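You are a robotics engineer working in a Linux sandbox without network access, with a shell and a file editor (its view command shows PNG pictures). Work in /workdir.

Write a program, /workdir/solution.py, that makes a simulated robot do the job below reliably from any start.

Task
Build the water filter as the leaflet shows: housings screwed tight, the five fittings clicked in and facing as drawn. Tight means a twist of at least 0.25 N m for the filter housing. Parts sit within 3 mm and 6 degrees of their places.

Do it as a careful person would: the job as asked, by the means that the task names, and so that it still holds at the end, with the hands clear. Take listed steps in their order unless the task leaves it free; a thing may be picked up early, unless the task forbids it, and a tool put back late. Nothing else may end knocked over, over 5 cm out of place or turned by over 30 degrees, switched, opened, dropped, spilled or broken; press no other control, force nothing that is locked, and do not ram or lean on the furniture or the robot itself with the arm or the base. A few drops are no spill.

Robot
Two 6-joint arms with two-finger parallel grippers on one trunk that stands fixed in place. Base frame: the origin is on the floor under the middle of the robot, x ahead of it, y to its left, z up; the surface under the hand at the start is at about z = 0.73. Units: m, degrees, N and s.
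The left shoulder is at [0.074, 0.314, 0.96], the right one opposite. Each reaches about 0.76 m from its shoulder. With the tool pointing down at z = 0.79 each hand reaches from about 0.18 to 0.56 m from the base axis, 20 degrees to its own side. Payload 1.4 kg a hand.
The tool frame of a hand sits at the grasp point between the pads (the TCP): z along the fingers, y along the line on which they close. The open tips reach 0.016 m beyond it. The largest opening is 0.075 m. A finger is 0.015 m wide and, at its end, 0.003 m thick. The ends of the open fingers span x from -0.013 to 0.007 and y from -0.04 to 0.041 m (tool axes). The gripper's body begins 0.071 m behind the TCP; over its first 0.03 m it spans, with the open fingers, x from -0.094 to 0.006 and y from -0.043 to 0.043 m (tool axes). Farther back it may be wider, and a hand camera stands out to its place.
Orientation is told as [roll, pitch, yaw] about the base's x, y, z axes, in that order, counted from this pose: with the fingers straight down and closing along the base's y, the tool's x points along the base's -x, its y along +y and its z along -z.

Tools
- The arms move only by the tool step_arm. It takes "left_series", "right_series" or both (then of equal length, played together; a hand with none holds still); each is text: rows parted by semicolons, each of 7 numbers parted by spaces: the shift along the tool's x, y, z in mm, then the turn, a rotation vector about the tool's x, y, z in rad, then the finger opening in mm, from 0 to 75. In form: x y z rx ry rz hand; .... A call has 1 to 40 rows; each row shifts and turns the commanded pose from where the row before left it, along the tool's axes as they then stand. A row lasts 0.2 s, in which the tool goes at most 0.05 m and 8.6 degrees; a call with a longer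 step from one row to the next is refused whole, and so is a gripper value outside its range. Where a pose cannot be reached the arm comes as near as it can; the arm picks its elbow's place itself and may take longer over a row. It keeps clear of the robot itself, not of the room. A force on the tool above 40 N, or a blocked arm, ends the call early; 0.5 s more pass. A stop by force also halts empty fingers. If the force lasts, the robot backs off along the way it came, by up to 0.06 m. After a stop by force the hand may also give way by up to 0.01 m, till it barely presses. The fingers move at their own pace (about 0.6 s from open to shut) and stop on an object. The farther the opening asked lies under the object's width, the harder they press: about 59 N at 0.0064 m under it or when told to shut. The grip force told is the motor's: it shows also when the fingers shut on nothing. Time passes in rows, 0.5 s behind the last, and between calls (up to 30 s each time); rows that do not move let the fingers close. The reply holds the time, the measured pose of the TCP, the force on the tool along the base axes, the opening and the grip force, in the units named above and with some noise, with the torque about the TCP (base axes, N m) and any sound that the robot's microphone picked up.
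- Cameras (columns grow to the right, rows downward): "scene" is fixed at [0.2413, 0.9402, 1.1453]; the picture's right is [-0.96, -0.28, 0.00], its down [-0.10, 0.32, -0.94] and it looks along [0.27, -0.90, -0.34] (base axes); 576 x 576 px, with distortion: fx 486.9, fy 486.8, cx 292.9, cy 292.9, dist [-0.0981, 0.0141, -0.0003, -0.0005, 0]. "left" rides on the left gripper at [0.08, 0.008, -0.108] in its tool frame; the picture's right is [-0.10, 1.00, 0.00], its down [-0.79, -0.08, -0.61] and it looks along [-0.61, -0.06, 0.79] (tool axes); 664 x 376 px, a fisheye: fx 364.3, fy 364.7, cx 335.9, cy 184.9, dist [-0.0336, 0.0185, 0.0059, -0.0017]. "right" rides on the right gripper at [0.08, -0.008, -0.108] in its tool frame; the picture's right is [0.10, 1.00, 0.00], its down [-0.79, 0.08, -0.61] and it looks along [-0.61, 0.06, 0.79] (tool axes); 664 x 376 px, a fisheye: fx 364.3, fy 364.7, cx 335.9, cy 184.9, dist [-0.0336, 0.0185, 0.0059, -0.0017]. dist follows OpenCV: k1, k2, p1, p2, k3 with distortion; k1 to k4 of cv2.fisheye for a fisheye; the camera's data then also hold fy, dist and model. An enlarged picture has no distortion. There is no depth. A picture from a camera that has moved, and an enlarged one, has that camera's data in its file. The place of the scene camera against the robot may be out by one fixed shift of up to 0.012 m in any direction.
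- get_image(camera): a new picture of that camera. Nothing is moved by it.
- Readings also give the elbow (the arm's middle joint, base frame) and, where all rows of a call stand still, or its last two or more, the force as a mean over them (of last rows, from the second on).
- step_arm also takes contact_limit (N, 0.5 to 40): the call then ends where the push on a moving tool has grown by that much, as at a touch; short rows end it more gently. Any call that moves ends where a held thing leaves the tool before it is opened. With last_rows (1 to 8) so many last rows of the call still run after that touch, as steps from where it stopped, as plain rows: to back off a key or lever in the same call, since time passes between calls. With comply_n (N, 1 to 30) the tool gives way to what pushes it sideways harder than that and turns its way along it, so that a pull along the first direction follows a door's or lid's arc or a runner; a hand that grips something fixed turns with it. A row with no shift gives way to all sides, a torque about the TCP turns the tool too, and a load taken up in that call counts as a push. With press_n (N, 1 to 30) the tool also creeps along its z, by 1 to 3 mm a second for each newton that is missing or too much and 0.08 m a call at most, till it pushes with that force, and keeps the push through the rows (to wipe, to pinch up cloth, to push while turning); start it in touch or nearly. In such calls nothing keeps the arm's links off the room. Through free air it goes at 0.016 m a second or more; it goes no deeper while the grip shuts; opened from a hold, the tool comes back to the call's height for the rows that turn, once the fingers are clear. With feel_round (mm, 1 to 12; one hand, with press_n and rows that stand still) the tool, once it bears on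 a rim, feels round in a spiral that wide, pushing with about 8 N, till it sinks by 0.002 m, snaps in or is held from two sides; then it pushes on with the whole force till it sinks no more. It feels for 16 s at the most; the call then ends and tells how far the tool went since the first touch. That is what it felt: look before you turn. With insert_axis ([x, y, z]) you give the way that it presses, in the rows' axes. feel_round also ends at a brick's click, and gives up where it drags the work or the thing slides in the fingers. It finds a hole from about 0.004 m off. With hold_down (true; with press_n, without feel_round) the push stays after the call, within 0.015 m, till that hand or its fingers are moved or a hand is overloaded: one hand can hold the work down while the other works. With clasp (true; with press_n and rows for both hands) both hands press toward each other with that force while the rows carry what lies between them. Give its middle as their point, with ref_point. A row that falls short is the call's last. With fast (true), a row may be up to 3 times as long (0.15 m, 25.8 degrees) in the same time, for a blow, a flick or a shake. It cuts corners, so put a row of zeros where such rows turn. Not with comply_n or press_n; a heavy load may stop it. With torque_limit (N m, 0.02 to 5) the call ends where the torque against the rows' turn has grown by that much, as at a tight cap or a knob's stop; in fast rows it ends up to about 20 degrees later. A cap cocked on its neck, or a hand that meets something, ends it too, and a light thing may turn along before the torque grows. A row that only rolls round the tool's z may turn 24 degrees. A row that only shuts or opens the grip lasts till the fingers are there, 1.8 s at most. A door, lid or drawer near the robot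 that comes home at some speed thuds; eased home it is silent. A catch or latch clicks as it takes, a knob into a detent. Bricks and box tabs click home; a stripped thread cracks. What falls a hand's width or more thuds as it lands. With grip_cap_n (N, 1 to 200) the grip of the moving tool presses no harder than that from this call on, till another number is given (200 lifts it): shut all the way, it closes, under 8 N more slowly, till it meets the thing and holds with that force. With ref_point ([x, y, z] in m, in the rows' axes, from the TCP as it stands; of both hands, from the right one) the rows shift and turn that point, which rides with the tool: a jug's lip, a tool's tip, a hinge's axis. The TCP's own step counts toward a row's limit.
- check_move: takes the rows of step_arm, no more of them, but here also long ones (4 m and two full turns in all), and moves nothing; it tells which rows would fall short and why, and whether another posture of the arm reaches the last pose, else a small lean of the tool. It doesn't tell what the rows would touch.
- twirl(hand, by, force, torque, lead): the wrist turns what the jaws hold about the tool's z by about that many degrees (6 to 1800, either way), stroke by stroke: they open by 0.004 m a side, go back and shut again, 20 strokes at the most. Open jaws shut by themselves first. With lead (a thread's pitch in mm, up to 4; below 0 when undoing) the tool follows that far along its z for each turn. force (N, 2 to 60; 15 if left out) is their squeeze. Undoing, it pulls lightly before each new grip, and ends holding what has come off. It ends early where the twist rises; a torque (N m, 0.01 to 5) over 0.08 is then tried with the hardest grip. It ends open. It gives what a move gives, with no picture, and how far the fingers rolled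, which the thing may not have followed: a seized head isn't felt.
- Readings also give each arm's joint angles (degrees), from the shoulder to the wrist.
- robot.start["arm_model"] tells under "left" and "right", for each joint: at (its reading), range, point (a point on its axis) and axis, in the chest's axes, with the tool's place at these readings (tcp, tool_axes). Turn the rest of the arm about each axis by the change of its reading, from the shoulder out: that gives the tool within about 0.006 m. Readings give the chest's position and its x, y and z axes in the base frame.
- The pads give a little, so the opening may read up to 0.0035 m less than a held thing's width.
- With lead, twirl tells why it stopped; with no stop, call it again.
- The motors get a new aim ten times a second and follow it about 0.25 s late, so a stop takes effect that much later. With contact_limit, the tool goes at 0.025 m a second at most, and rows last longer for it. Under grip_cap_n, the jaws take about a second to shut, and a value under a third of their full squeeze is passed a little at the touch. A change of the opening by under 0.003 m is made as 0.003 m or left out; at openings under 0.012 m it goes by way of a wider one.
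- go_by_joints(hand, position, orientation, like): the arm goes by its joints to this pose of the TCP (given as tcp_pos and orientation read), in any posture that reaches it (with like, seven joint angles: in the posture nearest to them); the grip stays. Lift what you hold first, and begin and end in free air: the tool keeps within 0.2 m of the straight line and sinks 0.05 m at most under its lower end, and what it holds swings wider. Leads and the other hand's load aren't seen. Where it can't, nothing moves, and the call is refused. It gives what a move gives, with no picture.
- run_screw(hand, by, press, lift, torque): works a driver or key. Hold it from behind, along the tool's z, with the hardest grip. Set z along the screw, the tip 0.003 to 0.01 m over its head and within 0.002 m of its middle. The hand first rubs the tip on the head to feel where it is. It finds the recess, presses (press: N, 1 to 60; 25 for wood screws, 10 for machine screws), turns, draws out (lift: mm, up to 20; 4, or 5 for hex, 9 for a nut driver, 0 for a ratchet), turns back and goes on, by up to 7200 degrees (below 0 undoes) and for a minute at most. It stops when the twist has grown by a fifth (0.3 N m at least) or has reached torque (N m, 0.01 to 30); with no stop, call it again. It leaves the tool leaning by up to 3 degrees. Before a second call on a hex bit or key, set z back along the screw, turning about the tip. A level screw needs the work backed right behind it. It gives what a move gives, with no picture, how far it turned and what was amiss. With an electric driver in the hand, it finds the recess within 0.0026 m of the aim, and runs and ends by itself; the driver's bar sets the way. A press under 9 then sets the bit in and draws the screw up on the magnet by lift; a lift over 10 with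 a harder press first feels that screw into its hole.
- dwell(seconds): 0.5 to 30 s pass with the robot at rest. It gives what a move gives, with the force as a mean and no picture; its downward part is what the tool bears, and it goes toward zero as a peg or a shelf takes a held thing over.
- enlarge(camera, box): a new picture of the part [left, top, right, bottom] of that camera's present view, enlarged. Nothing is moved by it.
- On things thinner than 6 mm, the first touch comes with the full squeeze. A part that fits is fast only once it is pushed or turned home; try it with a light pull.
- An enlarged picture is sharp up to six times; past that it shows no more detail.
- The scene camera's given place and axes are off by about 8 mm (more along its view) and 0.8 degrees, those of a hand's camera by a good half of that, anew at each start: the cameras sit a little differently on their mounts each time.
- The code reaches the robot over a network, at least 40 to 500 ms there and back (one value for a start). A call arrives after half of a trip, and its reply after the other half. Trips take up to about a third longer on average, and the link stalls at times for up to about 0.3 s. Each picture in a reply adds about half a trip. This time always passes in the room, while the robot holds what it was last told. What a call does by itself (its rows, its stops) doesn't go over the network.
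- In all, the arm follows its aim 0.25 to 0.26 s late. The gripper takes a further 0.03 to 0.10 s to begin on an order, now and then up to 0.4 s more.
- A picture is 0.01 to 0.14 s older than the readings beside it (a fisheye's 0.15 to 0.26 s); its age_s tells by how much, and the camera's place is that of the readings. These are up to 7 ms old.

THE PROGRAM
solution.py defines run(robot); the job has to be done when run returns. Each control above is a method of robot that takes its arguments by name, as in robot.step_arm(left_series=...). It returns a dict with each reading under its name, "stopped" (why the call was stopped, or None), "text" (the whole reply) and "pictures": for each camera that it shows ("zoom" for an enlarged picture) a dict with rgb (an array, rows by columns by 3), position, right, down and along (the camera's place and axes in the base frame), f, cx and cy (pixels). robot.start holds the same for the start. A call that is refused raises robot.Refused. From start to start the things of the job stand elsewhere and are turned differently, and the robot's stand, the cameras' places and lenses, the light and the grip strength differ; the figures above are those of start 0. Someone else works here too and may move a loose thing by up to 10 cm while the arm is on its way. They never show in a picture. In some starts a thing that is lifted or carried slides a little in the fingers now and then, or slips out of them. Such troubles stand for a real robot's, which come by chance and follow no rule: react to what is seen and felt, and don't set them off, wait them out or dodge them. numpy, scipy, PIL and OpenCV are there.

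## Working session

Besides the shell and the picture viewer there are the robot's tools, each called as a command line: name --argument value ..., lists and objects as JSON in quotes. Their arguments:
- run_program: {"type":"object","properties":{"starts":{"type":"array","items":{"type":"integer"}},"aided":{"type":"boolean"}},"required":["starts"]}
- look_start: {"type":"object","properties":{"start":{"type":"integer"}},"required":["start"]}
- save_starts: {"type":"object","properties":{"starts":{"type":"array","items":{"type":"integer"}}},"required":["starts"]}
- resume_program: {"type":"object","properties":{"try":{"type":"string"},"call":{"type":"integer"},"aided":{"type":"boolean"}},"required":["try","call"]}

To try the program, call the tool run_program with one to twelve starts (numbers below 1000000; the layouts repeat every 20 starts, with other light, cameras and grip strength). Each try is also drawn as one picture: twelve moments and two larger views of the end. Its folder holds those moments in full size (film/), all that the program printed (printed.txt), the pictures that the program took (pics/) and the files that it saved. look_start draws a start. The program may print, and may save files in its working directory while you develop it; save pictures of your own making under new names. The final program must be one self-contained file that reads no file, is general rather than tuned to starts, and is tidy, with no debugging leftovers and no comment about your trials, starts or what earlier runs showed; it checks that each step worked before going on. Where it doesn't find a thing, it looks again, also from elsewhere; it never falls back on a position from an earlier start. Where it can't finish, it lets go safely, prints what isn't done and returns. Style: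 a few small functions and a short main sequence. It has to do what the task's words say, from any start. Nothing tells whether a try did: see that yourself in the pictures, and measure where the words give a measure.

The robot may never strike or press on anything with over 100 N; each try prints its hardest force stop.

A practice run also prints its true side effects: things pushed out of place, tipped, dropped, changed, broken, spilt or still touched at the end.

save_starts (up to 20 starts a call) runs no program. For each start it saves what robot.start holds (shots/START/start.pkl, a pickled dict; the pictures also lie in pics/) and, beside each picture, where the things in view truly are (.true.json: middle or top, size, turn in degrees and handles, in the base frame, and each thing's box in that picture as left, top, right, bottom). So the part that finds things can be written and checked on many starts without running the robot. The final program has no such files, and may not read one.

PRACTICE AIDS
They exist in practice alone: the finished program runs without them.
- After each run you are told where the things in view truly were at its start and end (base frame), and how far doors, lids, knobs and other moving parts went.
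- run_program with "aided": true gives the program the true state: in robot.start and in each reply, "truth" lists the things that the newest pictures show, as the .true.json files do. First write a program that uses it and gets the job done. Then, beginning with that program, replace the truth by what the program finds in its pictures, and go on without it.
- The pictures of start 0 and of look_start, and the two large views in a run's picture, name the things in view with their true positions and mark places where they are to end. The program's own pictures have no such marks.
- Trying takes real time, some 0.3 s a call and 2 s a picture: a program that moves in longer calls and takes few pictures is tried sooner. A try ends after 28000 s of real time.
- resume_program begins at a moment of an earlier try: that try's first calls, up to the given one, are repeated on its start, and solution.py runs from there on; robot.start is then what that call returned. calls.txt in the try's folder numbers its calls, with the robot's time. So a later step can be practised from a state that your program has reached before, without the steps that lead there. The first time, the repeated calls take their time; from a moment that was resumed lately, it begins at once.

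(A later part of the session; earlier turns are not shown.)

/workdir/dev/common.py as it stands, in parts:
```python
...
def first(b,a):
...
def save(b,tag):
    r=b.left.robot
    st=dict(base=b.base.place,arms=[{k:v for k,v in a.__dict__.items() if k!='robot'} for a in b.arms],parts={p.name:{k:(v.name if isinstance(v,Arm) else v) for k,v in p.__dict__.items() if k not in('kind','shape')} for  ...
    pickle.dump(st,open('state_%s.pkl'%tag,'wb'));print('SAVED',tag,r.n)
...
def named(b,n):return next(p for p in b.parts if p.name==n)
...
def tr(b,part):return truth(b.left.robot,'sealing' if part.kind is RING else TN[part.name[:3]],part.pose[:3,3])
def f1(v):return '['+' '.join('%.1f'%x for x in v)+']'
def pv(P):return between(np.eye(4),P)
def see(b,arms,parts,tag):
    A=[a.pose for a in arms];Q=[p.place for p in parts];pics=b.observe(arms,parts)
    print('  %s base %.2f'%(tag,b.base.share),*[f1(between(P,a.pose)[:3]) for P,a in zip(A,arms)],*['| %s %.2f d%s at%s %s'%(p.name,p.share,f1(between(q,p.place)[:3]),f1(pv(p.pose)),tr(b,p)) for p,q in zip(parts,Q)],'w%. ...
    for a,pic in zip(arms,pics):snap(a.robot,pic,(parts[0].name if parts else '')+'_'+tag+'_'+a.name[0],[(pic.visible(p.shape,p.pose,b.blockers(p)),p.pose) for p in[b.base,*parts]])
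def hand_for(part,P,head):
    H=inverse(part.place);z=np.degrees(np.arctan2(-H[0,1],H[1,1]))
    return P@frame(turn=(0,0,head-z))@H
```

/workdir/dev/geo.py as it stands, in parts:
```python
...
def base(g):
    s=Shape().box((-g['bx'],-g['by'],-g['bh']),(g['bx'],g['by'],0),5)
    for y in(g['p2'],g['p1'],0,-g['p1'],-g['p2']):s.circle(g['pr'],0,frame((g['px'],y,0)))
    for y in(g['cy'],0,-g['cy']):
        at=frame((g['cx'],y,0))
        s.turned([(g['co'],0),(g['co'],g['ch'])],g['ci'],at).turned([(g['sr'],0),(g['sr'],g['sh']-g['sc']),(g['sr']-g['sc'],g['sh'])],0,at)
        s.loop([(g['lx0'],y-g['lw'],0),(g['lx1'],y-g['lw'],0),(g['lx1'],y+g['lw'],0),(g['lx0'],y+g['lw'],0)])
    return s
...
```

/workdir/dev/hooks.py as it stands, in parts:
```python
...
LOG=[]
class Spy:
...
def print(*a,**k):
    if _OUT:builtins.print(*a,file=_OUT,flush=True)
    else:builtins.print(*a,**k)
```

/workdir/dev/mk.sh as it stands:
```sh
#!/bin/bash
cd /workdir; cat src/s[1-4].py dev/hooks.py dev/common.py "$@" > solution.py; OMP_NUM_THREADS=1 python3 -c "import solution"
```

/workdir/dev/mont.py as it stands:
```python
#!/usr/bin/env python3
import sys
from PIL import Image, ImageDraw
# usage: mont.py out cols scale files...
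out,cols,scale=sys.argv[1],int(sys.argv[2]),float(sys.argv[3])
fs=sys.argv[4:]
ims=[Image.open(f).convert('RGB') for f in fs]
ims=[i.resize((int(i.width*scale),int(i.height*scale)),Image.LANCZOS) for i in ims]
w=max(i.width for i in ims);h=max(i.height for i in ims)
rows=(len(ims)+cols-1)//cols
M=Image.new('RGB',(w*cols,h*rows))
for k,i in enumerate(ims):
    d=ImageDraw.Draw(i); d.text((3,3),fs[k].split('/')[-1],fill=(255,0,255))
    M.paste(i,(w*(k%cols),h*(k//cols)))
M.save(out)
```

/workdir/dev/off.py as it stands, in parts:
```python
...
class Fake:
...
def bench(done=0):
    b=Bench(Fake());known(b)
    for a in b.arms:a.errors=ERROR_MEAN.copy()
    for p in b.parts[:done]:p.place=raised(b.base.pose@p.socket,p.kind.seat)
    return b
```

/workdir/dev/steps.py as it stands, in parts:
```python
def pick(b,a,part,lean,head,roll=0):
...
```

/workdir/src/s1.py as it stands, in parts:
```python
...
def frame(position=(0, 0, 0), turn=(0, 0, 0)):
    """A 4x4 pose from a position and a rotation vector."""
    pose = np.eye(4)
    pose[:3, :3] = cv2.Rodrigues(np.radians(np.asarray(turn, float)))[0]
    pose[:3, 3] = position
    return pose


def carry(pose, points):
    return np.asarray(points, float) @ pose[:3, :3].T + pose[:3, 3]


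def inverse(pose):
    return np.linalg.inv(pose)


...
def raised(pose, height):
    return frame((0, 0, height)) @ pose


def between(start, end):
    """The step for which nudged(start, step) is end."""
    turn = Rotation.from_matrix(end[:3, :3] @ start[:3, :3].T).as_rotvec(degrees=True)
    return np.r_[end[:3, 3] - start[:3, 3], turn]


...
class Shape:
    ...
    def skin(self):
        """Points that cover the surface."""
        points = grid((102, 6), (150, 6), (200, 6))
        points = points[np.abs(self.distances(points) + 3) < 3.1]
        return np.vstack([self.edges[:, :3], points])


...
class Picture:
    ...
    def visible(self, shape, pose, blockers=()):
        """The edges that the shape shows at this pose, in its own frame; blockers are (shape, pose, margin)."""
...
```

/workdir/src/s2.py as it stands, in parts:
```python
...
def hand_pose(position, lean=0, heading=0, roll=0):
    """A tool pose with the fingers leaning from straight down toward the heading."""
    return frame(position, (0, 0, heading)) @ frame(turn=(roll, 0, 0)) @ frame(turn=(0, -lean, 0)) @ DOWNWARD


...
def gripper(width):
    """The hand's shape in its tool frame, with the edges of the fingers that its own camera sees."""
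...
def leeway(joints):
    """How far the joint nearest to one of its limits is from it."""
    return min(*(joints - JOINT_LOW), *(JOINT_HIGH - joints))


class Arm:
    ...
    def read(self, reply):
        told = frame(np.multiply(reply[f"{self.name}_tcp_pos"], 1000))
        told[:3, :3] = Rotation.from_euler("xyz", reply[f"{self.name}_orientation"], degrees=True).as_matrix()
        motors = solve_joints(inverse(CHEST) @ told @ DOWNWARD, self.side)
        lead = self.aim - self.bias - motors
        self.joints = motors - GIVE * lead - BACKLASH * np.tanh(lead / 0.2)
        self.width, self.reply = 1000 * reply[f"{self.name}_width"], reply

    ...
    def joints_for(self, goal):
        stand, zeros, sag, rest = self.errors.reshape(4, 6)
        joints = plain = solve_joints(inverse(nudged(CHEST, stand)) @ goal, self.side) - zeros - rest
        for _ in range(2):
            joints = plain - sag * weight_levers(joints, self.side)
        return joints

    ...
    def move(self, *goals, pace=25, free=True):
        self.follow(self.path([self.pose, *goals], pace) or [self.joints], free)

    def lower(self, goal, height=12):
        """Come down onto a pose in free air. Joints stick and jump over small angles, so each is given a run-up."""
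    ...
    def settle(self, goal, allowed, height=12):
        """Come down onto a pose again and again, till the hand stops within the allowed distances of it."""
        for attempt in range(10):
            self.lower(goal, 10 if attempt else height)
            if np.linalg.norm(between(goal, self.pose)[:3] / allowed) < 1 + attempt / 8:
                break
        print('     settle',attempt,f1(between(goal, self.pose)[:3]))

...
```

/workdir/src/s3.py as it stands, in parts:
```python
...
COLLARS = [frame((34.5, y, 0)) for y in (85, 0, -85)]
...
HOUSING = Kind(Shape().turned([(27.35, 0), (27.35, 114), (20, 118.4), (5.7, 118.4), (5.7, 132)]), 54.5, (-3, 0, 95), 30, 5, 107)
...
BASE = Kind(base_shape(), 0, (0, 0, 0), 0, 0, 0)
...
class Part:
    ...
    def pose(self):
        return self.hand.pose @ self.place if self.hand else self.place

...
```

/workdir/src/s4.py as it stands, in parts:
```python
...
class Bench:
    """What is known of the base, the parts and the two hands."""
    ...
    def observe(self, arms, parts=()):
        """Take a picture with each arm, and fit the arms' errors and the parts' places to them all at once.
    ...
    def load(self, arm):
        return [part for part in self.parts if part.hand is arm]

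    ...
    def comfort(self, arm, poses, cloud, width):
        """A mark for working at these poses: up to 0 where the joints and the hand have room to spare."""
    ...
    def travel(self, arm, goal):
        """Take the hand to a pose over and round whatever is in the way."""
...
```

```bash
cd /workdir; cat dev/steps.py dev/common.py dev/hooks.py dev/e11.py dev/e12.py dev/off.py dev/o.sh
```

```text
def pick(b,a,part,lean,head,roll=0):
    k=part.kind
    def gp():return frame(part.pose[:3,3],(0,0,head))@hand_pose(k.grip,lean,0,roll)
    a.opening=min(75,k.width+(13 if k is RING else 30))
    b.travel(a,frame(carry(frame(turn=(0,0,head)),(-20,0,50)))@gp());b.observe([a],[part])
    a.settle(gp(),(2.5,2,1 if k is RING else 3),40)
    a.grip(0,k.squeeze);a.drive([],3)
    part.pass_to(a,(2,.7,2,3,3,3) if k is RING else HELD)
    if k is not RING:part.place[1,3]=0
    a.move(raised(a.pose,35),pace=8);see(b,[a],[part],'lifted')
def release(b,a,part):
    k=part.kind;a.ease();part.pass_to(None,SEATED);a.grip(min(75,k.width+12))
    a.move(raised(a.pose,45),pace=8);part.place=raised(b.base.pose@part.socket,k.seat);see(b,[a],[part],'placed');save(b,part.name)
def place_ring(b,a,part,head):
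    S=b.base.pose@part.socket@frame(turn=(0,0,head));m=13.5
    at=lambda x,y,z,t:hand_for(part,S@frame((x,y-22.85,z),(t,0,0))@frame((0,23.7,0)),0)
    b.travel(a,at(0,-7,m+18,20))
    for t in range(5):
        b.observe([a],[part]);a.settle(at(0,-7,m-6,20),(1,2.5,1.5),22)
        a.move(at(0,9,m-6,20),pace=3,free=False)
        p=-carry(inverse(part.place),(3.8,0,18.2))[2]
        a.move(at(0,9,m-.5+p-47.4*np.sin(np.radians(8)),9),pace=3,free=False);b.observe([a],[part]);o=pv(inverse(S)@part.pose);print('  level',f1(o[:4]),'%.2f p%.1f'%(part.share,p))
        if o[1]>.2 and abs(o[0])<1.8:break
        a.move(at(0,-3,m+8,12),at(0,-7,m+18,20),pace=6)
    release(b,a,part)
def place(b,a,part,head,under=(),eyes=()):
    k=part.kind
    S=b.base.pose@part.socket
    def at(z):return hand_for(part,frame(np.r_[carry(under[0].pose,(0,0,100))[:2] if under else S[:2,3],S[2,3]+z]),head)
    b.travel(a,frame((-40*(not under),0,0))@at(k.mouth+22));b.observe([a,*eyes],[part,*under])
    a.lower(at(k.mouth+8),14)
    for t in range(8):
        b.observe([a,*eyes],[part,*under]);a.settle(at(k.mouth+3),(.8,.8,2))
        a.move(raised(a.pose,-9),pace=2.5,free=False);Q=part.pose;print('  try',f1(between(at(k.mouth),a.pose)[:3]),a.reply[a.name+'_ft_force'])
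        if Q[2,3]<S[2,3]+k.mouth-3:break
        a.move(at(k.mouth+8),pace=4)
    a.move(at(k.seat-3),pace=3,free=False);print('  down',f1(between(at(k.seat),a.pose)[:3]),a.reply[a.name+'_ft_force'])
    release(b,a,part)
def watch(b,a,part,P,hands):
    """choose a viewpoint from which part at pose P shows best"""
    cloud=b.cloud([],hands);pic=Picture(b.lens[a.name],None);res=[]
    blk=[(p.shape,p.pose,1) for p in[b.base,*b.parts] if p is not part and not p.hand]+[(gripper(60),hands[-1],2)]
    target=carry(P,(0,0,30))
    for lean,head,dist,yaw in itertools.product((15,30),range(-80,81,20),(230,280,330),(0,)):
        H=hand_pose((0,0,0),lean,head);H=frame(target-carry(H@a.mount,(0,0,dist)))@H
        if leeway(a.joints_for(H))<15:continue
        room=b.room(H,cloud,75)
        if room<35:continue
        pic.pose=H@a.mount;bl=blk+[(gripper(75),H,2)]
        res.append((len(pic.visible(part.shape,P,bl))*len(pic.visible(BASE.shape,b.base.pose,bl+[(part.shape,P,1)]))**.5/dist**2,lean,head,dist,room,H))
    r=max(res,key=lambda r:r[0]);print('  watch',r[1:5],len(res));a.opening=75;b.travel(a,r[-1])
import os
def first(b,a):
    a.jump(hand_pose((370,55+a.side*60,950),0,-a.side*15))
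    print('mount %.2f'%a.find_mount(),between(CAMERA_MOUNT[a.name],a.mount))
    p=a.picture();BP=b.base.pose;blk=[(gripper(75),a.pose,2)];E=p.visible(BASE.shape,BP,blk)
    steps=grid((0,1),(0,1),(0,1),(9,.7),(9,.7),(6,2))
    sc=edge_scores(p,E[::3],np.array([inverse(p.pose@frame(turn=s[3:]))@BP for s in steps]),3)
    want=between(p.pose,p.pose@frame(turn=steps[sc.argmax()][3:]))
    S=slopes_of(lambda e:[a.pose_with(e)@a.mount],a.errors)[0];x=a.doubt@S.T@np.linalg.solve(S@a.doubt@S.T,want)
    print('first %.2f'%share_of(*b.match([a],[p],[b.base],(14,12,10,8,6,4,3,2,2),np.r_[x,np.zeros(6)])))
def known(b):
    b.base.place=frame((532.5,55,775));P=b.parts
    for i,y in enumerate((267,345,423)):P.append(Part('ring%d'%i,RING,COLLARS[i],frame((395,y,753))))
    for i,(n,y) in enumerate((('sediment',345),('carbon',425),('resin',265))):P.append(Part(n,CARTRIDGE,COLLARS[i],frame((595,y,745))))
    for i,y in enumerate((265,345,425)):P.append(Part('cap%d'%i,CAP,COLLARS[i],frame((495,y,745))))
    for i,y in enumerate((-155,-240,-325)):P.append(Part('housing%d'%i,HOUSING,COLLARS[i],frame((595,y,745))))
    P.append(Part('brace',BRACE,COLLARS[1],frame((380,55,745))))
    for n,k,i,x,y in(('gauge',GAUGE,1,385,-265),('drain',DRAIN,2,385,-140),('valve',VALVE,3,385,-200),('elbow',ELBOW,0,385,-330),('tap',TAP,4,478,-175)):P.append(Part(n,k,PORTS[i],frame((x,y,759))))
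def save(b,tag):
    r=b.left.robot
    st=dict(base=b.base.place,arms=[{k:v for k,v in a.__dict__.items() if k!='robot'} for a in b.arms],parts={p.name:{k:(v.name if isinstance(v,Arm) else v) for k,v in p.__dict__.items() if k not in('kind','shape')} for p in b.parts},n=r.n)
    pickle.dump(st,open('state_%s.pkl'%tag,'wb'));print('SAVED',tag,r.n)
def load(b,path):
    st=pickle.load(open('/workdir/runs/'+path,'rb'));known(b);b.base.place=st['base'];b.left.robot.n=st['n']
    for a,d in zip(b.arms,st['arms']):a.__dict__.update(d)
    for p in b.parts:
        p.__dict__.update(st['parts'][p.name])
        if p.hand:p.hand=getattr(b,p.hand)
def named(b,n):return next(p for p in b.parts if p.name==n)
TN={'rin':'ring','sed':'sediment','car':'carbon','res':'resin','cap':'cap','hou':'housing','bra':'brace','gau':'gauge','dra':'drain','elb':'elbow','val':'valve','tap':'tap'}
def tr(b,part):return truth(b.left.robot,'sealing' if part.kind is RING else TN[part.name[:3]],part.pose[:3,3])
def f1(v):return '['+' '.join('%.1f'%x for x in v)+']'
def pv(P):return between(np.eye(4),P)
def see(b,arms,parts,tag):
    A=[a.pose for a in arms];Q=[p.place for p in parts];pics=b.observe(arms,parts)
    print('  %s base %.2f'%(tag,b.base.share),*[f1(between(P,a.pose)[:3]) for P,a in zip(A,arms)],*['| %s %.2f d%s at%s %s'%(p.name,p.share,f1(between(q,p.place)[:3]),f1(pv(p.pose)),tr(b,p)) for p,q in zip(parts,Q)],'w%.1f'%arms[0].width)
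    for a,pic in zip(arms,pics):snap(a.robot,pic,(parts[0].name if parts else '')+'_'+tag+'_'+a.name[0],[(pic.visible(p.shape,p.pose,b.blockers(p)),p.pose) for p in[b.base,*parts]])
def hand_for(part,P,head):
    H=inverse(part.place);z=np.degrees(np.arctan2(-H[0,1],H[1,1]))
    return P@frame(turn=(0,0,head-z))@H
# ---- development hooks
import os,pickle,time,base64,zlib,traceback
np.set_printoptions(precision=2,suppress=True,linewidth=220)
LOG=[]
class Spy:
    def __init__(s,robot):s.r=robot;s.start=robot.start;s.Refused=robot.Refused;s.n=0;s.last=robot.start;s.truth=robot.start.get('truth')
    def __getattr__(s,k):
        f=getattr(s.r,k)
        def g(**a):
            r=f(**a);s.n+=1;s.last=r
            if r.get('truth'):s.truth=r['truth']
            extra={k2:v for k2,v in r.items() if k2 not in('pictures','truth','text','stopped','clock','taken') and not k2.startswith(('left_','right_','chest','left joints','right joints')) }
            if extra or r.get('stopped'):print('  #',s.n,k,r.get('stopped'),extra)
            LOG.append(dict(n=s.n,call=k,args=a,r={k2:v for k2,v in r.items() if k2 not in('pictures','text')}))
            return r
        return g
def truth(robot,name,near):
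    c=[t for t in robot.truth or[] if name in t['name']]
    if not c:return None
    t=min(c,key=lambda t:np.linalg.norm(np.array(t['centre'])*1000-near))
    return 'T%d,%d,%d/%s/%s'%(*(np.array(t['centre'])*1000).round(),t.get('yaw'),t.get('tilt'))
def snap(robot,picture,tag,sets=()):
    im=cv2.resize(np.ascontiguousarray(picture.data['rgb']),None,fx=2,fy=2,interpolation=cv2.INTER_CUBIC)
    cols=[(255,0,255),(0,255,255),(255,255,0),(255,0,0),(0,255,0)]
    for i,(e,pose) in enumerate(sets):
        for u in picture.project(carry(inverse(picture.pose)@pose,e[:,:3])):cv2.circle(im,tuple(np.round(((u+.5)*2-.5)*16).astype(int).tolist()),12,cols[i%5],-1,cv2.LINE_AA,4)
    cv2.imwrite('v%04d_%s.jpg'%(robot.n,tag.replace(' ','_')),im[::-1,::-1,::-1],[1,88])

import builtins
_OUT=open('out.txt','w') if not os.path.exists('solution.py') or not os.path.exists('src') else None
def print(*a,**k):
    if _OUT:builtins.print(*a,file=_OUT,flush=True)
    else:builtins.print(*a,**k)
def run(robot):
    robot=Spy(robot)
    try:
        b=Bench(robot);known(b);a=b.left;first(b,a)
        for g in(hand_pose((440,50,880),10,20),hand_pose((480,55,870),35,-35)):b.travel(a,g);b.observe([a])
        for i,(part,lean,head) in enumerate(zip(b.parts[:9],[28,30,36]*3,[-18,-25,-32]*3)):
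            pick(b,a,part,lean,0)
            if i<3:place_ring(b,a,part,head)
            else:place(b,a,part,head,[b.parts[i-3]] if i>5 else [])
    except Exception:traceback.print_exc()
    pickle.dump(LOG,open('log.pkl','wb'))
def run(robot):
    robot=Spy(robot)
    try:
        b=Bench(robot);load(b,'023_start7/state_cap2.pkl');l,a=b.arms;b.lens={'left':l.picture().data}
        b.travel(l,hand_pose((350,380,950),10,-10))
        first(b,a)
        for g in(hand_pose((420,-40,900),10,20),hand_pose((450,0,880),40,35)):b.travel(a,g);b.observe([a])
        part=named(b,'housing2');part.socket=COLLARS[0];pick(b,a,part,65,10)
        S=b.base.pose@part.socket;nb=[named(b,n) for n in('carbon','cap1')];under=[named(b,n) for n in('sediment','cap0')]
        at=lambda z:hand_for(part,raised(S,z),50)
        watch(b,l,part,raised(S,20),[at(125),at(60),at(0)])
        b.travel(a,at(128));see(b,[a,l],[part,*under,*nb],'above')
        a.settle(at(113),(2,2,3),16);see(b,[a,l],[part,*under,*nb],'hover')
        a.move(at(60),pace=5);see(b,[a,l],[part,*nb],'half')
        a.lower(at(22),30)
        for t in range(8):
            see(b,[a,l],[part,*nb],'low');a.settle(at(17),(.8,.8,2));a.move(raised(a.pose,-10),pace=2.5,free=False);print('  try',f1(pv(inverse(S)@part.pose)),tr(b,part),a.reply['right_ft_force'])
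            if part.pose[2,3]<S[2,3]+11.5:break
            a.move(at(22),pace=4)
        see(b,[a,l],[part,*nb],'down');save(b,'down')
    except Exception:print(traceback.format_exc())
    pickle.dump(LOG,open('log.pkl','wb'))
import sys;sys.path.insert(0,'/workdir')
from solution import *
class Fake:
    start=pickle.load(open('/workdir/shots/0/start.pkl','rb'));n=0
def bench(done=0):
    b=Bench(Fake());known(b)
    for a in b.arms:a.errors=ERROR_MEAN.copy()
    for p in b.parts[:done]:p.place=raised(b.base.pose@p.socket,p.kind.seat)
    return b
#!/bin/bash
# print the newest run's out.txt compactly
d=${1:-$(ls -d /workdir/runs/* | tail -1)}; echo $d
cut -c1-${2:-260} $d/out.txt | tr '\n' '~' | sed 's/~     settle/ S/g; s/~  try/ try/g' | tr '~' '\n'
```

```bash
cd /workdir; dev/o.sh; ls runs/026_start7 runs/026_start7/film; dev/o.sh runs/025_start7
```

```text
/workdir/runs/026_start7
mount 0.98 [ 1.8   0.03  1.67  0.29  0.37 -0.14]
first 0.88 S 2 [1.3 -0.3 -1.4]
  lifted base 0.00 [0.0 -0.0 0.0] | housing2 0.48 d[-2.2 0.2 -3.0] at[588.6 -324.1 777.3 0.0 1.1 -0.1] T588,-325,819/-87.0/1 w52.4
  watch (30, -80, 280, np.float64(35.48741504426329)) 4
  above base 0.94 [1.1 -0.7 0.8] [0.3 -0.0 -0.1] | housing2 0.37 d[5.1 -4.5 -5.3] at[561.5 128.1 900.0 -3.7 0.2 39.9] T548,120,950/-47.0/27 | sediment 0.97 d[-0.1 -0.1 0.1] at[567.7 139.7 774.9 0.3 -0.2 -0.0] T567,139,826/-108.0/0 | cap0 0.84 d[0.1 -0.0 -0.4]  S 7 [-0.5 0.5 -0.1]
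  hover base 0.92 [0.6 -0.6 -1.2] [0.0 0.1 0.1] | housing2 0.39 d[-1.4 -1.2 0.4] at[568.3 139.9 887.8 -0.8 -0.4 39.9] T555,128,937/-47.0/25 | sediment 0.96 d[-0.5 -0.1 0.8] at[567.3 139.6 775.6 0.1 1.9 -0.1] T569,141,827/-109.0/3 | cap0 0.52 d[1.5 0.2 -0.9] at
  half base 0.93 [0.6 -0.8 -0.4] [0.1 0.0 -0.0] | housing2 0.28 d[3.6 -2.1 -5.2] at[567.2 139.4 848.1 -0.7 -0.6 40.2] T549,123,906/-47.0/41 | carbon 0.23 d[0.1 0.0 0.0] at[567.2 55.3 775.0 -0.4 -1.7 -0.0] T567,55,826/-114.0/0 | cap1 0.00 d[0.0 0.0 0.0] at[567.
  low base 0.92 [-0.6 -0.0 -2.1] [0.0 0.0 0.0] | housing2 0.15 d[3.1 0.0 -2.9] at[577.6 155.2 823.1 1.0 -2.7 41.1] T547,120,907/-41.0/79 | carbon 0.77 d[-0.0 -0.0 0.2] at[567.2 55.3 775.2 -0.4 -2.0 0.0] T567,55,826/-114.0/0 | cap1 0.34 d[0.0 0.0 -2.1] at[567.3 S 9 [8.7 8.8 30.8] try [28.0 20.2 52.5 3.1 -9.4 39.8] T554,120,908/-42.0/77 [-1.5, -1.5, 8.4]
  low base 0.87 [-1.0 0.4 -1.0] [0.0 0.1 -0.0] | housing2 0.25 d[0.5 1.4 -5.0] at[576.7 147.4 821.7 0.6 -1.3 40.0] T547,114,907/-42.0/82 | carbon 0.84 d[-0.1 0.0 -0.9] at[567.0 55.3 774.3 -0.4 -2.0 0.0] T567,55,826/-114.0/0 | cap1 0.43 d[-0.1 0.1 -0.4] at[567.
  # 281 step_arm stopped in row 13 (right hand): the arm was blocked; the commanded pose is now the measured one {'stops so far': 1, 'stopped in row 13 (right hand)': 'the arm was blocked; the commanded pose is now the measured one'}
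Traceback (most recent call last):
  File "solution.py", line 895, in run
    see(b,[a,l],[part,*nb],'low');a.settle(at(17),(.8,.8,2));a.move(raised(a.pose,-10),pace=2.5,free=False);print('  try',f1(pv(inverse(S)@part.pose)),tr(b,part),a.reply['right_ft_force'])
                                  







^^^^^^^^^^^^^^^^^^
  File "solution.py", line 503, in settle
    self.lower(goal, 10 if attempt else height)
    









^^^^^^^^^^^^^^^^^^^^^^^^^^^^^^^^^
  File "solution.py", line 498, in lower
    self.follow(path)
    










^^^^^^
  File "solution.py", line 480, in follow
    self.drive(aims + [aims[-1]] * 2 + [last + self.bias] * free, rest=0)
    









^^^^^^^^^^^^^^^^^^^^^^^^^^^^^^^^^^^^^^^^^^^^^^^^^^^^^^^^^^^
  File "solution.py", line 467, in drive
    raise Trouble(f"the {self.name} arm was stopped: {reply['stopped']}")
<run_path>.Trouble: the right arm was stopped: stopped in row 13 (right hand): the arm was blocked; the commanded pose is now the measured one

runs/026_start7:
calls.txt
film
film.png
log.pkl
out.txt
pics
printed.txt
solution.py
v0239_housing2_lifted_r.jpg
v0243_housing2_above_l.jpg
v0243_housing2_above_r.jpg
v0253_housing2_hover_l.jpg
v0253_housing2_hover_r.jpg
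v0256_housing2_half_l.jpg
v0256_housing2_half_r.jpg
v0259_housing2_low_l.jpg
v0259_housing2_low_r.jpg
v0273_housing2_low_l.jpg
v0273_housing2_low_r.jpg

runs/026_start7/film:
00_493s.png
01_522s.png
02_522s.png
03_551s.png
04_551s.png
05_581s.png
06_581s.png
07_612s.png
08_612s.png
09_646s.png
10_646s.png
11_646s.png
runs/025_start7
mount 0.98 [ 1.76  0.04  1.82  0.3   0.36 -0.14]
first 0.88 S 2 [1.0 1.7 -1.3]
  lifted base 0.00 [-0.0 0.0 -0.0] | housing2 0.84 d[0.7 -0.3 -4.8] at[587.8 -323.3 773.9 -0.3 3.4 -0.2] T589,-324,839/-90.0/1 w53.7
[39.4  47.73 57.5   6.17 81.34 -4.8 ] [ 39.57  56.01  71.62 -16.2   81.49  -4.72]
  watch (30, -80, 280, np.float64(36.41813901855579)) 4
  watch base 0.96 [0.0 0.7 -0.9] | sediment 0.96 d[-0.1 -0.1 0.0] at[567.7 139.7 774.8 0.4 -0.1 -0.0] T567,139,826/-108.0/0 | cap0 0.93 d[0.1 -0.1 -0.3] at[567.3 139.5 867.4 0.4 0.0 -0.0] T568,139,874/-108.0/0 w74.5
  above base 0.90 [-2.1 1.0 0.2] [0.2 0.0 0.2] | housing2 0.89 d[-0.5 -0.6 -0.3] at[557.8 137.6 901.2 -0.5 0.4 40.4] T558,133,966/-46.0/1 | sediment 0.94 d[-0.3 -0.1 -0.5] at[567.4 139.6 774.3 0.6 -0.3 -0.0] T567,139,826/-108.0/0 | cap0 0.83 d[-0.3 -0.1 -0.6] 
SAVED above 244 S 9 [0.0 0.2 -0.8]
  hover base 0.90 [-2.5 1.4 0.6] [0.1 0.1 -0.0] | housing2 0.92 d[0.1 0.0 -0.1] at[564.0 141.3 887.8 -0.1 0.4 40.2] T564,137,952/-46.0/2 | sediment 0.99 d[0.0 -0.1 -0.1] at[567.5 139.5 774.3 0.9 -0.2 -0.0] T568,140,826/-107.0/0 | cap0 0.91 d[-0.5 -0.1 0.2] at[
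  half base 0.90 [-0.7 -0.9 0.0] [0.1 0.1 0.0] | housing2 0.92 d[-0.2 -0.0 1.3] at[565.7 138.2 829.7 0.5 -0.6 39.9] T566,135,894/-47.0/1 w53.4
[4.5, 4.0, -0.6] S 1 [0.7 0.3 1.4]
  low base 0.91 [-0.6 -0.2 0.8] [0.1 0.1 -0.0] | housing2 0.88 d[0.0 0.2 0.0] at[567.4 140.7 799.1 0.4 -0.3 40.1] T568,137,863/-46.0/1 w53.4
SAVED low 263 S 3 [0.4 0.2 -1.2]
  down base 0.93 [0.4 -1.7 -0.1] [0.0 0.1 0.0] | housing2 0.85 d[0.2 -0.0 -0.1] at[573.2 142.7 791.0 0.3 -1.8 39.9] T572,140,856/-46.0/2 w53.4
[-3.5, -2.9, 3.3]
SAVED down 270
```

```bash
cd /workdir; python3 dev/mont.py /tmp/m.png 2 0.6 runs/026_start7/v0239* runs/025_start7/v*lifted*; python3 - <<'E'
import pickle,numpy as np
for r in('025_start7','026_start7'):
    L=pickle.load(open('/workdir/runs/%s/log.pkl'%r,'rb'))
    print(r)
    for e in L:
        if 228<=e['n']<=244:
            R=e['r'];t=[t for t in R.get('truth') or [] if 'housing' in t['name'] and t['centre'][1]<-.3]
            print(e['n'],e['call'],R.get('clock'),R.get('right_tcp_pos'),R.get('right_width'),R.get('right_finger_force'),R.get('right_ft_force'),[(x['centre'],x.get('tilt')) for x in t])
E
```

```text
025_start7
228 get_image None None None None None [([0.595, -0.325, 0.811], 0)]
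229 step_arm 512.1 [0.4514, 0.0054, 0.8826] 0.0751 0.0 [0.5, 0.5, -0.3] [([0.595, -0.325, 0.811], 0)]
230 get_image None None None None None [([0.595, -0.325, 0.811], 0)]
231 step_arm 517.3 [0.574, -0.3293, 0.8838] 0.0751 0.1 [-1.2, 0.7, -2.2] [([0.595, -0.325, 0.811], 0)]
232 get_image None None None None None [([0.595, -0.325, 0.811], 0)]
233 step_arm 521.6 [0.5997, -0.3259, 0.8408] 0.0751 0.0 [2.0, 0.0, 1.8] [([0.595, -0.325, 0.811], 0)]
234 step_arm 524.1 [0.5979, -0.3245, 0.8396] 0.0751 0.0 [1.6, -0.3, 2.5] [([0.595, -0.325, 0.811], 0)]
235 step_arm 526.7 [0.6004, -0.3235, 0.8412] 0.0751 0.0 [-0.4, -0.4, 0.4] [([0.595, -0.325, 0.811], 0)]
236 step_arm 529.5 [0.6006, -0.3234, 0.8414] 0.0537 29.5 [-0.2, -0.3, 0.0] [([0.595, -0.324, 0.811], 0)]
237 step_arm 530.7 [0.6006, -0.3234, 0.8414] 0.0537 29.2 [-1.7, 0.3, 0.0] [([0.595, -0.324, 0.811], 0)]
238 step_arm 533.1 [0.5958, -0.323, 0.8695] 0.0537 29.9 [-4.1, 0.4, -1.4] [([0.589, -0.324, 0.839], 1)]
239 get_image None None None None None [([0.589, -0.324, 0.839], 1)]
240 step_arm 538.2 [0.596, -0.3228, 0.8699] 0.0537 29.2 [-1.8, -0.5, -1.1] [([0.59, -0.324, 0.839], 1)]
241 get_image None None None None None [([0.59, -0.324, 0.839], 1)]
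242 step_arm 545.5 [0.5621, 0.1419, 1.0036] 0.0534 28.2 [-0.6, -0.6, -1.2] []
243 get_image None None None None None []
244 get_image None None None None None []
026_start7
228 get_image None None None None None [([0.595, -0.325, 0.811], 0)]
229 step_arm 512.8 [0.4518, 0.0051, 0.8836] 0.0751 0.0 [-3.5, -2.9, 0.1] [([0.595, -0.325, 0.811], 0)]
230 get_image None None None None None [([0.595, -0.325, 0.811], 0)]
231 step_arm 518.1 [0.5728, -0.3304, 0.8826] 0.0751 0.0 [0.7, 0.3, -2.1] [([0.595, -0.325, 0.811], 0)]
232 get_image None None None None None [([0.595, -0.325, 0.811], 0)]
233 step_arm 522.3 [0.5956, -0.326, 0.8395] 0.0751 0.0 [0.5, 0.6, -2.5] [([0.595, -0.325, 0.811], 0)]
234 step_arm 525.0 [0.5947, -0.3247, 0.8392] 0.0751 0.1 [-2.3, -0.4, 0.6] [([0.595, -0.325, 0.811], 0)]
235 step_arm 527.6 [0.5972, -0.3253, 0.8411] 0.0751 0.1 [0.4, 0.5, -1.2] [([0.595, -0.325, 0.811], 0)]
236 step_arm 530.2 [0.598, -0.3252, 0.8428] 0.0544 29.2 [0.7, 0.5, 0.1] [([0.595, -0.325, 0.811], 0)]
237 step_arm 531.4 [0.598, -0.3252, 0.8428] 0.0544 30.3 [0.8, -0.5, -0.6] [([0.595, -0.325, 0.811], 0)]
238 step_arm 533.8 [0.5938, -0.325, 0.8724] 0.0524 28.6 [-1.5, 0.4, -1.2] [([0.588, -0.325, 0.819], 1)]
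239 get_image None None None None None [([0.588, -0.325, 0.819], 1)]
240 step_arm 539.0 [0.594, -0.3251, 0.8727] 0.0524 28.0 [0.1, 0.4, -1.4] [([0.589, -0.325, 0.82], 1)]
241 step_arm 545.9 [0.5645, 0.1418, 1.0041] 0.0517 30.3 [-2.8, -0.9, -1.8] []
242 get_image None None None None None []
243 get_image None None None None None []
244 step_arm 550.6 [0.5674, 0.1458, 0.985] 0.0517 29.8 [3.3, 2.5, -0.8] []
```

View /tmp/m.png

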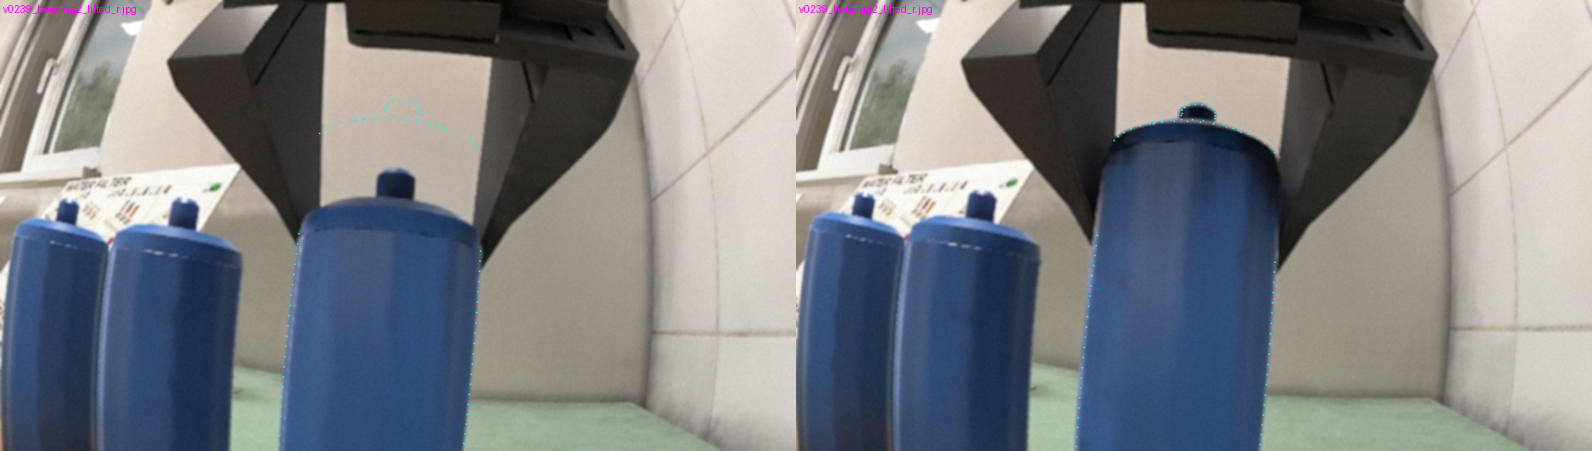

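```bash
cd /workdir; for d in runs/*; do echo $d $(stat -c %y $d/solution.py | cut -c12-19) $(stat -c %y $d/calls.txt | cut -c12-19) $(ls -tr $d/pics | head -1 | xargs -I{} stat -c %y $d/pics/{} | cut -c12-19) $(tail -1 $d/calls.txt | cut -c1-40); done; python3 - <<'E'
import json,glob
for s in (0,3,11):
    t=json.load(open(glob.glob('/workdir/shots/%d/pics/*scene*.true.json'%s)[0]))
    t=t if isinstance(t,list) else t.get('things',t)
    print([(x['name'][:8],x.get('yaw')) for x in t])
E
```

```text
runs/002_start1 00:00:00
runs/003_start16 06:47:12 00:00:00 00:00:00 10 4.8 s enlarge
runs/004_start10 06:48:24 00:00:00 00:00:00 13 3.6 s dwell
runs/005_start0 06:50:46 00:00:00 00:00:00 113 107.5 s get_image
runs/006_start1 06:55:20 00:00:00 00:00:00 98 156.8 s get_image
runs/006_start4 06:55:20 00:00:00 00:00:00 98 130.1 s get_image
runs/007_start4 07:13:53 00:00:00 00:00:00 77 115.7 s step_arm
runs/008_start4 07:15:49 00:00:00 00:00:00 143 226.4 s dwell
runs/009_start1 07:18:12 00:00:00 00:00:00 131 400.2 s step_arm
runs/009_start4 07:18:13 00:00:00 00:00:00 131 370.2 s step_arm
runs/010_start4 07:21:34 00:00:00 00:00:00 118 284.4 s step_arm
runs/011_start4 07:23:48 00:00:00 00:00:00 157 457.6 s step_arm
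runs/012_start4 07:29:01 00:00:00 00:00:00 223 442.9 s get_image
runs/013_start4 07:42:17 00:00:00 00:00:00 3 2.7 s get_image
runs/014_start4 07:43:50 00:00:00 00:00:00 167 366.6 s get_image
runs/015_start4 07:50:45 00:00:00 00:00:00 79 74.3 s get_image
runs/016_start4 07:52:57 00:00:00 00:00:00 136 125.6 s get_image
runs/016_start7 07:52:57 00:00:00 00:00:00 136 125.2 s get_image
runs/017_start4 07:57:29 00:00:00 00:00:00 84 172.4 s get_image
runs/018_start4 08:26:28 00:00:00 00:00:00 50 110.2 s get_image
runs/019_start1 08:29:38 00:00:00 00:00:00 59 141.9 s get_image
runs/019_start4 08:29:38 00:00:00 00:00:00 59 126.6 s get_image
runs/019_start7 08:29:38 00:00:00 00:00:00 60 128.0 s get_image
runs/020_start1 08:33:45 00:00:00 00:00:00 168 360.8 s get_image
runs/020_start7 08:33:45 00:00:00 00:00:00 167 317.5 s get_image
runs/021_start1 08:41:07 00:00:00 00:00:00 134 377.5 s step_arm
runs/021_start7 08:41:08 00:00:00 00:00:00 134 344.2 s step_arm
runs/022_start7 08:43:43 00:00:00 00:00:00 111 237.8 s step_arm
runs/023_start7 08:46:33 00:00:00 00:00:00 220 496.1 s get_image
runs/024_start7 08:54:41 00:00:00 00:00:00 283 648.9 s get_image
runs/025_start7 09:09:06 00:00:00 00:00:00 269 598.2 s get_image
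runs/026_start7 09:12:59 00:00:00 00:00:00 280 645.5 s step_arm
[('sealing ', -90.0), ('sediment', -90.0), ('centring', -90.0), ('sealing ', -90.0), ('carbon c', -90.0), ('centring', -90.0), ('sealing ', -90.0), ('resin ca', -90.0), ('centring', -90.0), ('top brac', -90.0), ('filter h', -90.0), ('filter h', -90.0), ('filter h', -90.0), ('inlet el', -90.0), ('pressure', -90.0), ('drain st', -90.0)]
[('sealing ', -90.0), ('sediment', -90.0), ('centring', -90.0), ('sealing ', -90.0), ('carbon c', -90.0), ('centring', -90.0), ('sealing ', -90.0), ('resin ca', -90.0), ('centring', -90.0), ('top brac', -90.0), ('filter h', -90.0), ('filter h', -90.0), ('filter h', -90.0), ('inlet el', -90.0), ('pressure', -90.0), ('drain st', -90.0)]
[('sealing ', -90.0), ('sediment', -90.0), ('centring', -90.0), ('sealing ', -90.0), ('carbon c', -90.0), ('centring', -90.0), ('sealing ', -90.0), ('resin ca', -90.0), ('centring', -90.0), ('top brac', -90.0), ('filter h', -90.0), ('filter h', -90.0), ('filter h', -90.0), ('inlet el', -90.0), ('pressure', -90.0), ('drain st', -90.0)]stat: cannot statx 'runs/002_start1/solution.py': No such file or directory
stat: cannot statx 'runs/002_start1/calls.txt': No such file or directory
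tail: cannot open 'runs/002_start1/calls.txt' for reading: No such file or directory
```

View /workdir/runs/025_start7/film.png

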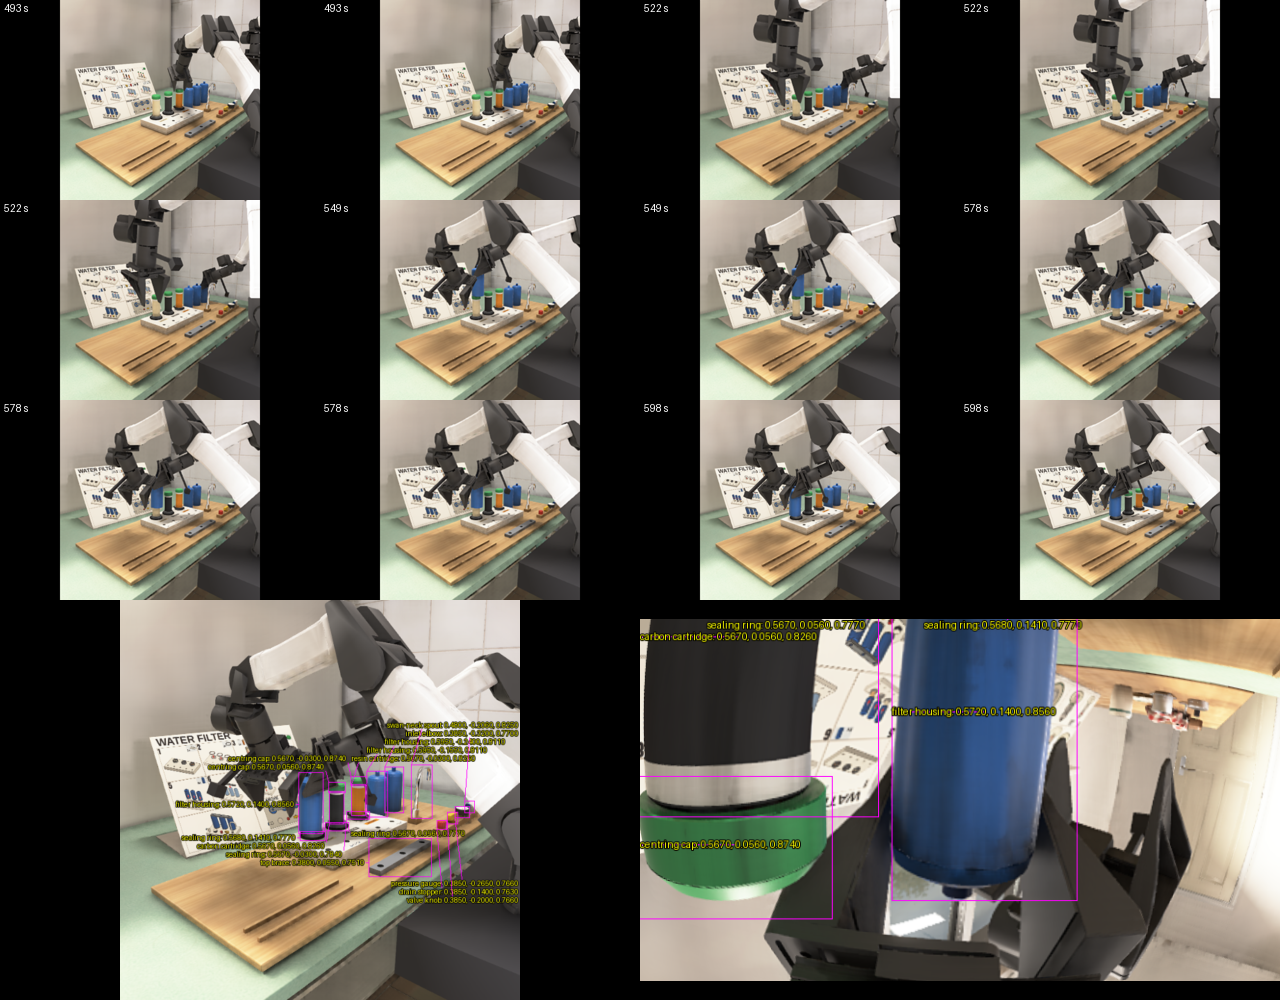

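```bash
cd /workdir; export OMP_NUM_THREADS=1; cat > /tmp/t.py <<'E'
exec(open('/workdir/dev/off.py').read())
b=bench(9);part=named(b,'housing2')
for a,ci in((b.left,0),(b.left,1),(b.right,2),(b.right,1)):
    S=b.base.pose@COLLARS[ci];own=[p for p in b.parts[:9] if p.socket is COLLARS[ci]]
    cloud=b.cloud([part,*own]);pic=Picture(Fake.start['pictures'][a.name],None)
    for g in(55,68):
        for lean in(35,40,45,50,55):
            res=[]
            for head in range(-70,71,10):
                ps=[raised(S,z)@frame(turn=(0,0,head))@hand_pose((-3,0,g),lean) for z in(120,60,5)]
                c=b.comfort(a,ps,cloud,66)
                if c>-1e9:res.append((c,head,min(leeway(a.joints_for(p)) for p in ps),min(b.room(p,cloud,66) for p in ps)))
            if not res:continue
            c,head,lw,room=max(res)
            P=raised(S,17);H=P@frame(turn=(0,0,head))@hand_pose((-3,0,g),lean);pic.pose=H@a.mount
            bl=[(gripper(54),H,2)]+[(p.shape,p.pose,1) for p in b.parts if p is not part]
            e=pic.visible(part.shape,P,bl);eb=pic.visible(BASE.shape,b.base.pose,bl+[(part.shape,P,1)])
            print(a.name,ci,g,lean,'head',head,'c%.1f lw%.0f room%.0f'%(c,lw,room),'bottom',(e[:,2]<.1).sum(),'base',len(eb),'self %.0f'%b.room(H,carry(P,part.shape.skin[part.shape.skin[:,2]>105]),75))
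E
python3 /tmp/t.py
```

```text
left 0 55 35 head -20 c-0.1 lw38 room21 bottom 23 base 273 self -3
left 0 55 40 head -20 c-0.0 lw47 room22 bottom 23 base 257 self 1
left 0 55 45 head -20 c-0.0 lw56 room22 bottom 23 base 249 self 3
left 0 55 50 head -20 c-0.0 lw63 room23 bottom 23 base 240 self 5
left 0 55 55 head -20 c-0.0 lw64 room24 bottom 23 base 232 self 8
left 0 68 35 head -20 c-0.5 lw35 room23 bottom 17 base 265 self 8
left 0 68 40 head -20 c-0.0 lw45 room24 bottom 12 base 239 self 10
left 0 68 45 head -20 c-0.0 lw53 room24 bottom 10 base 226 self 10
left 0 68 50 head -20 c-0.0 lw61 room25 bottom 7 base 213 self 10
left 0 68 55 head -20 c-0.0 lw65 room25 bottom 5 base 195 self 10
left 1 55 35 head -10 c-8.7 lw19 room12 bottom 23 base 198 self -3
left 1 55 40 head -10 c-2.4 lw32 room13 bottom 23 base 189 self 1
left 1 55 45 head 0 c-0.9 lw38 room19 bottom 23 base 178 self 3
left 1 55 50 head -10 c-0.5 lw50 room15 bottom 23 base 164 self 5
left 1 55 55 head -10 c-0.3 lw58 room16 bottom 23 base 158 self 8
left 1 68 35 head -10 c-10.2 lw15 room15 bottom 17 base 154 self 8
left 1 68 40 head -10 c-2.3 lw29 room16 bottom 13 base 144 self 10
left 1 68 45 head -10 c-0.3 lw39 room16 bottom 9 base 131 self 10
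left 1 68 50 head -10 c-0.3 lw48 room16 bottom 7 base 120 self 10
left 1 68 55 head -10 c-0.3 lw56 room17 bottom 4 base 98 self 10
right 2 55 35 head 30 c-10.2 lw14 room19 bottom 23 base 303 self -3
right 2 55 40 head 30 c-2.0 lw29 room21 bottom 23 base 307 self 1
right 2 55 45 head 30 c-0.0 lw40 room22 bottom 23 base 280 self 3
right 2 55 50 head 30 c-0.0 lw49 room22 bottom 23 base 260 self 5
right 2 55 55 head 30 c-0.0 lw57 room23 bottom 23 base 258 self 8
right 2 68 35 head 30 c-14.6 lw9 room20 bottom 16 base 295 self 8
right 2 68 40 head 30 c-3.3 lw25 room21 bottom 12 base 299 self 10
right 2 68 45 head 30 c-0.2 lw37 room22 bottom 9 base 275 self 10
right 2 68 50 head 30 c-0.0 lw46 room22 bottom 7 base 250 self 10
right 2 68 55 head 30 c-0.0 lw55 room23 bottom 4 base 242 self 10
right 1 55 45 head 10 c-23.4 lw2 room14 bottom 23 base 170 self 3
right 1 55 50 head 10 c-7.3 lw20 room15 bottom 23 base 157 self 5
right 1 55 55 head 10 c-2.0 lw31 room16 bottom 23 base 155 self 8
right 1 68 45 head 20 c-24.5 lw7 room8 bottom 10 base 137 self 10
right 1 68 50 head 10 c-9.6 lw16 room16 bottom 6 base 116 self 10
right 1 68 55 head 10 c-2.8 lw28 room17 bottom 4 base 96 self 10
```

```bash
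cd /workdir; export OMP_NUM_THREADS=1; cat > dev/e13.py <<'E'
def run(robot):
    robot=Spy(robot)
    try:
        b=Bench(robot);load(b,'023_start7/state_cap2.pkl');l,a=b.arms;HOUSING.grip=(-3,0,58);HOUSING.squeeze=40
        b.travel(l,hand_pose((350,380,950),10,-10))
        first(b,a)
        for g in(hand_pose((420,-40,900),10,20),hand_pose((450,0,850),45,25)):b.travel(a,g);b.observe([a])
        part=named(b,'housing2');part.socket=COLLARS[1];pick(b,a,part,55,10)
        S=b.base.pose@part.socket;nb=[named(b,n) for n in('sediment','resin')];under=[named(b,n) for n in('carbon','cap1')]
        at=lambda z:hand_for(part,raised(S,z),12)
        b.travel(a,at(128));see(b,[a],[part,*under,*nb],'above')
        a.settle(at(113),(2,2,3),16);see(b,[a],[part,*under,*nb],'hover')
        a.move(at(60),pace=5);see(b,[a],[part,*nb],'half')
        a.lower(at(22),30)
        for t in range(8):
            see(b,[a],[part,*nb],'low');a.settle(at(17),(.8,.8,2));a.move(raised(a.pose,-10),pace=2.5,free=False);print('  try',f1(pv(inverse(S)@part.pose)),tr(b,part),a.reply['right_ft_force'])
            see(b,[a],[part,*nb],'down');save(b,'down%d'%t)
            if part.pose[2,3]<S[2,3]+11.5:break
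            a.move(at(22),pace=4)
    except Exception:print(traceback.format_exc())
    pickle.dump(LOG,open('log.pkl','wb'))
E
python3 - <<'E'
import re
s=open('/workdir/dev/common.py').read()
s=s.replace("""*['| %s %.2f d%s at%s %s'%(p.name,p.share,f1(between(q,p.place)[:3]),f1(pv(p.pose)),tr(b,p)) for p,q in zip(parts,Q)],'w%.1f'%arms[0].width)""","""*['| %s %.2f d%s at%s %s'%(p.name,p.share,f1(between(q,p.place)[:3]),f1(pv(p.pose)),tr(b,p)) for p,q in list(zip(parts,Q))[:1]],*['%.2f'%p.share for p in parts[1:]],'w%.1f'%arms[0].width)""")
open('/workdir/dev/common.py','w').write(s)
E
dev/mk.sh dev/steps.py dev/e13.py
```

```text
(no output)
```

resume_program --try "023_start7" --call 219 --aided true

```text
start 7: the program ran to its end; ended at 547 s after 21 calls; force stops 0; side effects: wf housing2 is still touched; picture: runs/027_start7/film.png
truly, at the start (base frame, m): sealing ring middle [0.395, 0.267, 0.755], turned -90.0 degrees; sediment cartridge middle [0.595, 0.345, 0.796], turned -90.0 degrees; centring cap middle [0.495, 0.265, 0.752], turned -90.0 degrees; sealing ring middle [0.395, 0.345, 0.755], turned -90.0 degrees; carbon cartridge middle [0.595, 0.425, 0.796], turned -90.0 degrees; centring cap middle [0.495, 0.345, 0.752], turned -90.0 degrees; sealing ring middle [0.395, 0.423, 0.755], turned -90.0 degrees; resin cartridge middle [0.595, 0.265, 0.796], turned -90.0 degrees; centring cap middle [0.495, 0.425, 0.752], turned -90.0 degrees; top brace middle [0.38, 0.055, 0.751], turned -90.0 degrees; filter housing middle [0.595, -0.155, 0.811], turned -90.0 degrees; filter housing middle [0.595, -0.24, 0.811], turned -90.0 degrees; filter housing middle [0.595, -0.325, 0.811], turned -90.0 degrees; inlet elbow middle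 [0.385, -0.32, 0.77], turned -90.0 degrees; pressure gauge middle [0.385, -0.265, 0.766], turned -90.0 degrees; drain stopper middle [0.385, -0.14, 0.763], turned -90.0 degrees
truly, at the end (base frame, m): sealing ring middle [0.568, 0.141, 0.777], turned -111.0 degrees; sediment cartridge middle [0.567, 0.14, 0.826], turned -108.0 degrees; centring cap middle [0.568, 0.139, 0.874], turned -108.0 degrees; sealing ring middle [0.567, 0.056, 0.777], turned -119.0 degrees; carbon cartridge middle [0.567, 0.056, 0.826], turned -114.0 degrees; centring cap middle [0.567, 0.056, 0.874], turned -115.0 degrees; sealing ring middle [0.567, -0.03, 0.784], turned -123.0 degrees; resin cartridge middle [0.567, -0.027, 0.827], turned -125.0 degrees; centring cap middle [0.567, -0.023, 0.875], turned -126.0 degrees; top brace middle [0.38, 0.055, 0.751], turned -90.0 degrees; filter housing middle [0.598, -0.117, 0.794], turned -90.0 degrees; filter housing middle [1.068, -0.309, 0.757], turned -176.0 degrees; filter housing middle [0.572, -0.051, 0.936], turned -91.0 degrees; inlet elbow middle [0.385, -0.32, 0.77], turned -90.0 degrees; pressure gauge middle [0.385, -0.265, 0.766], turned -90.0 degrees; drain stopper middle [0.385, -0.14, 0.763], turned -90.0 degrees
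```

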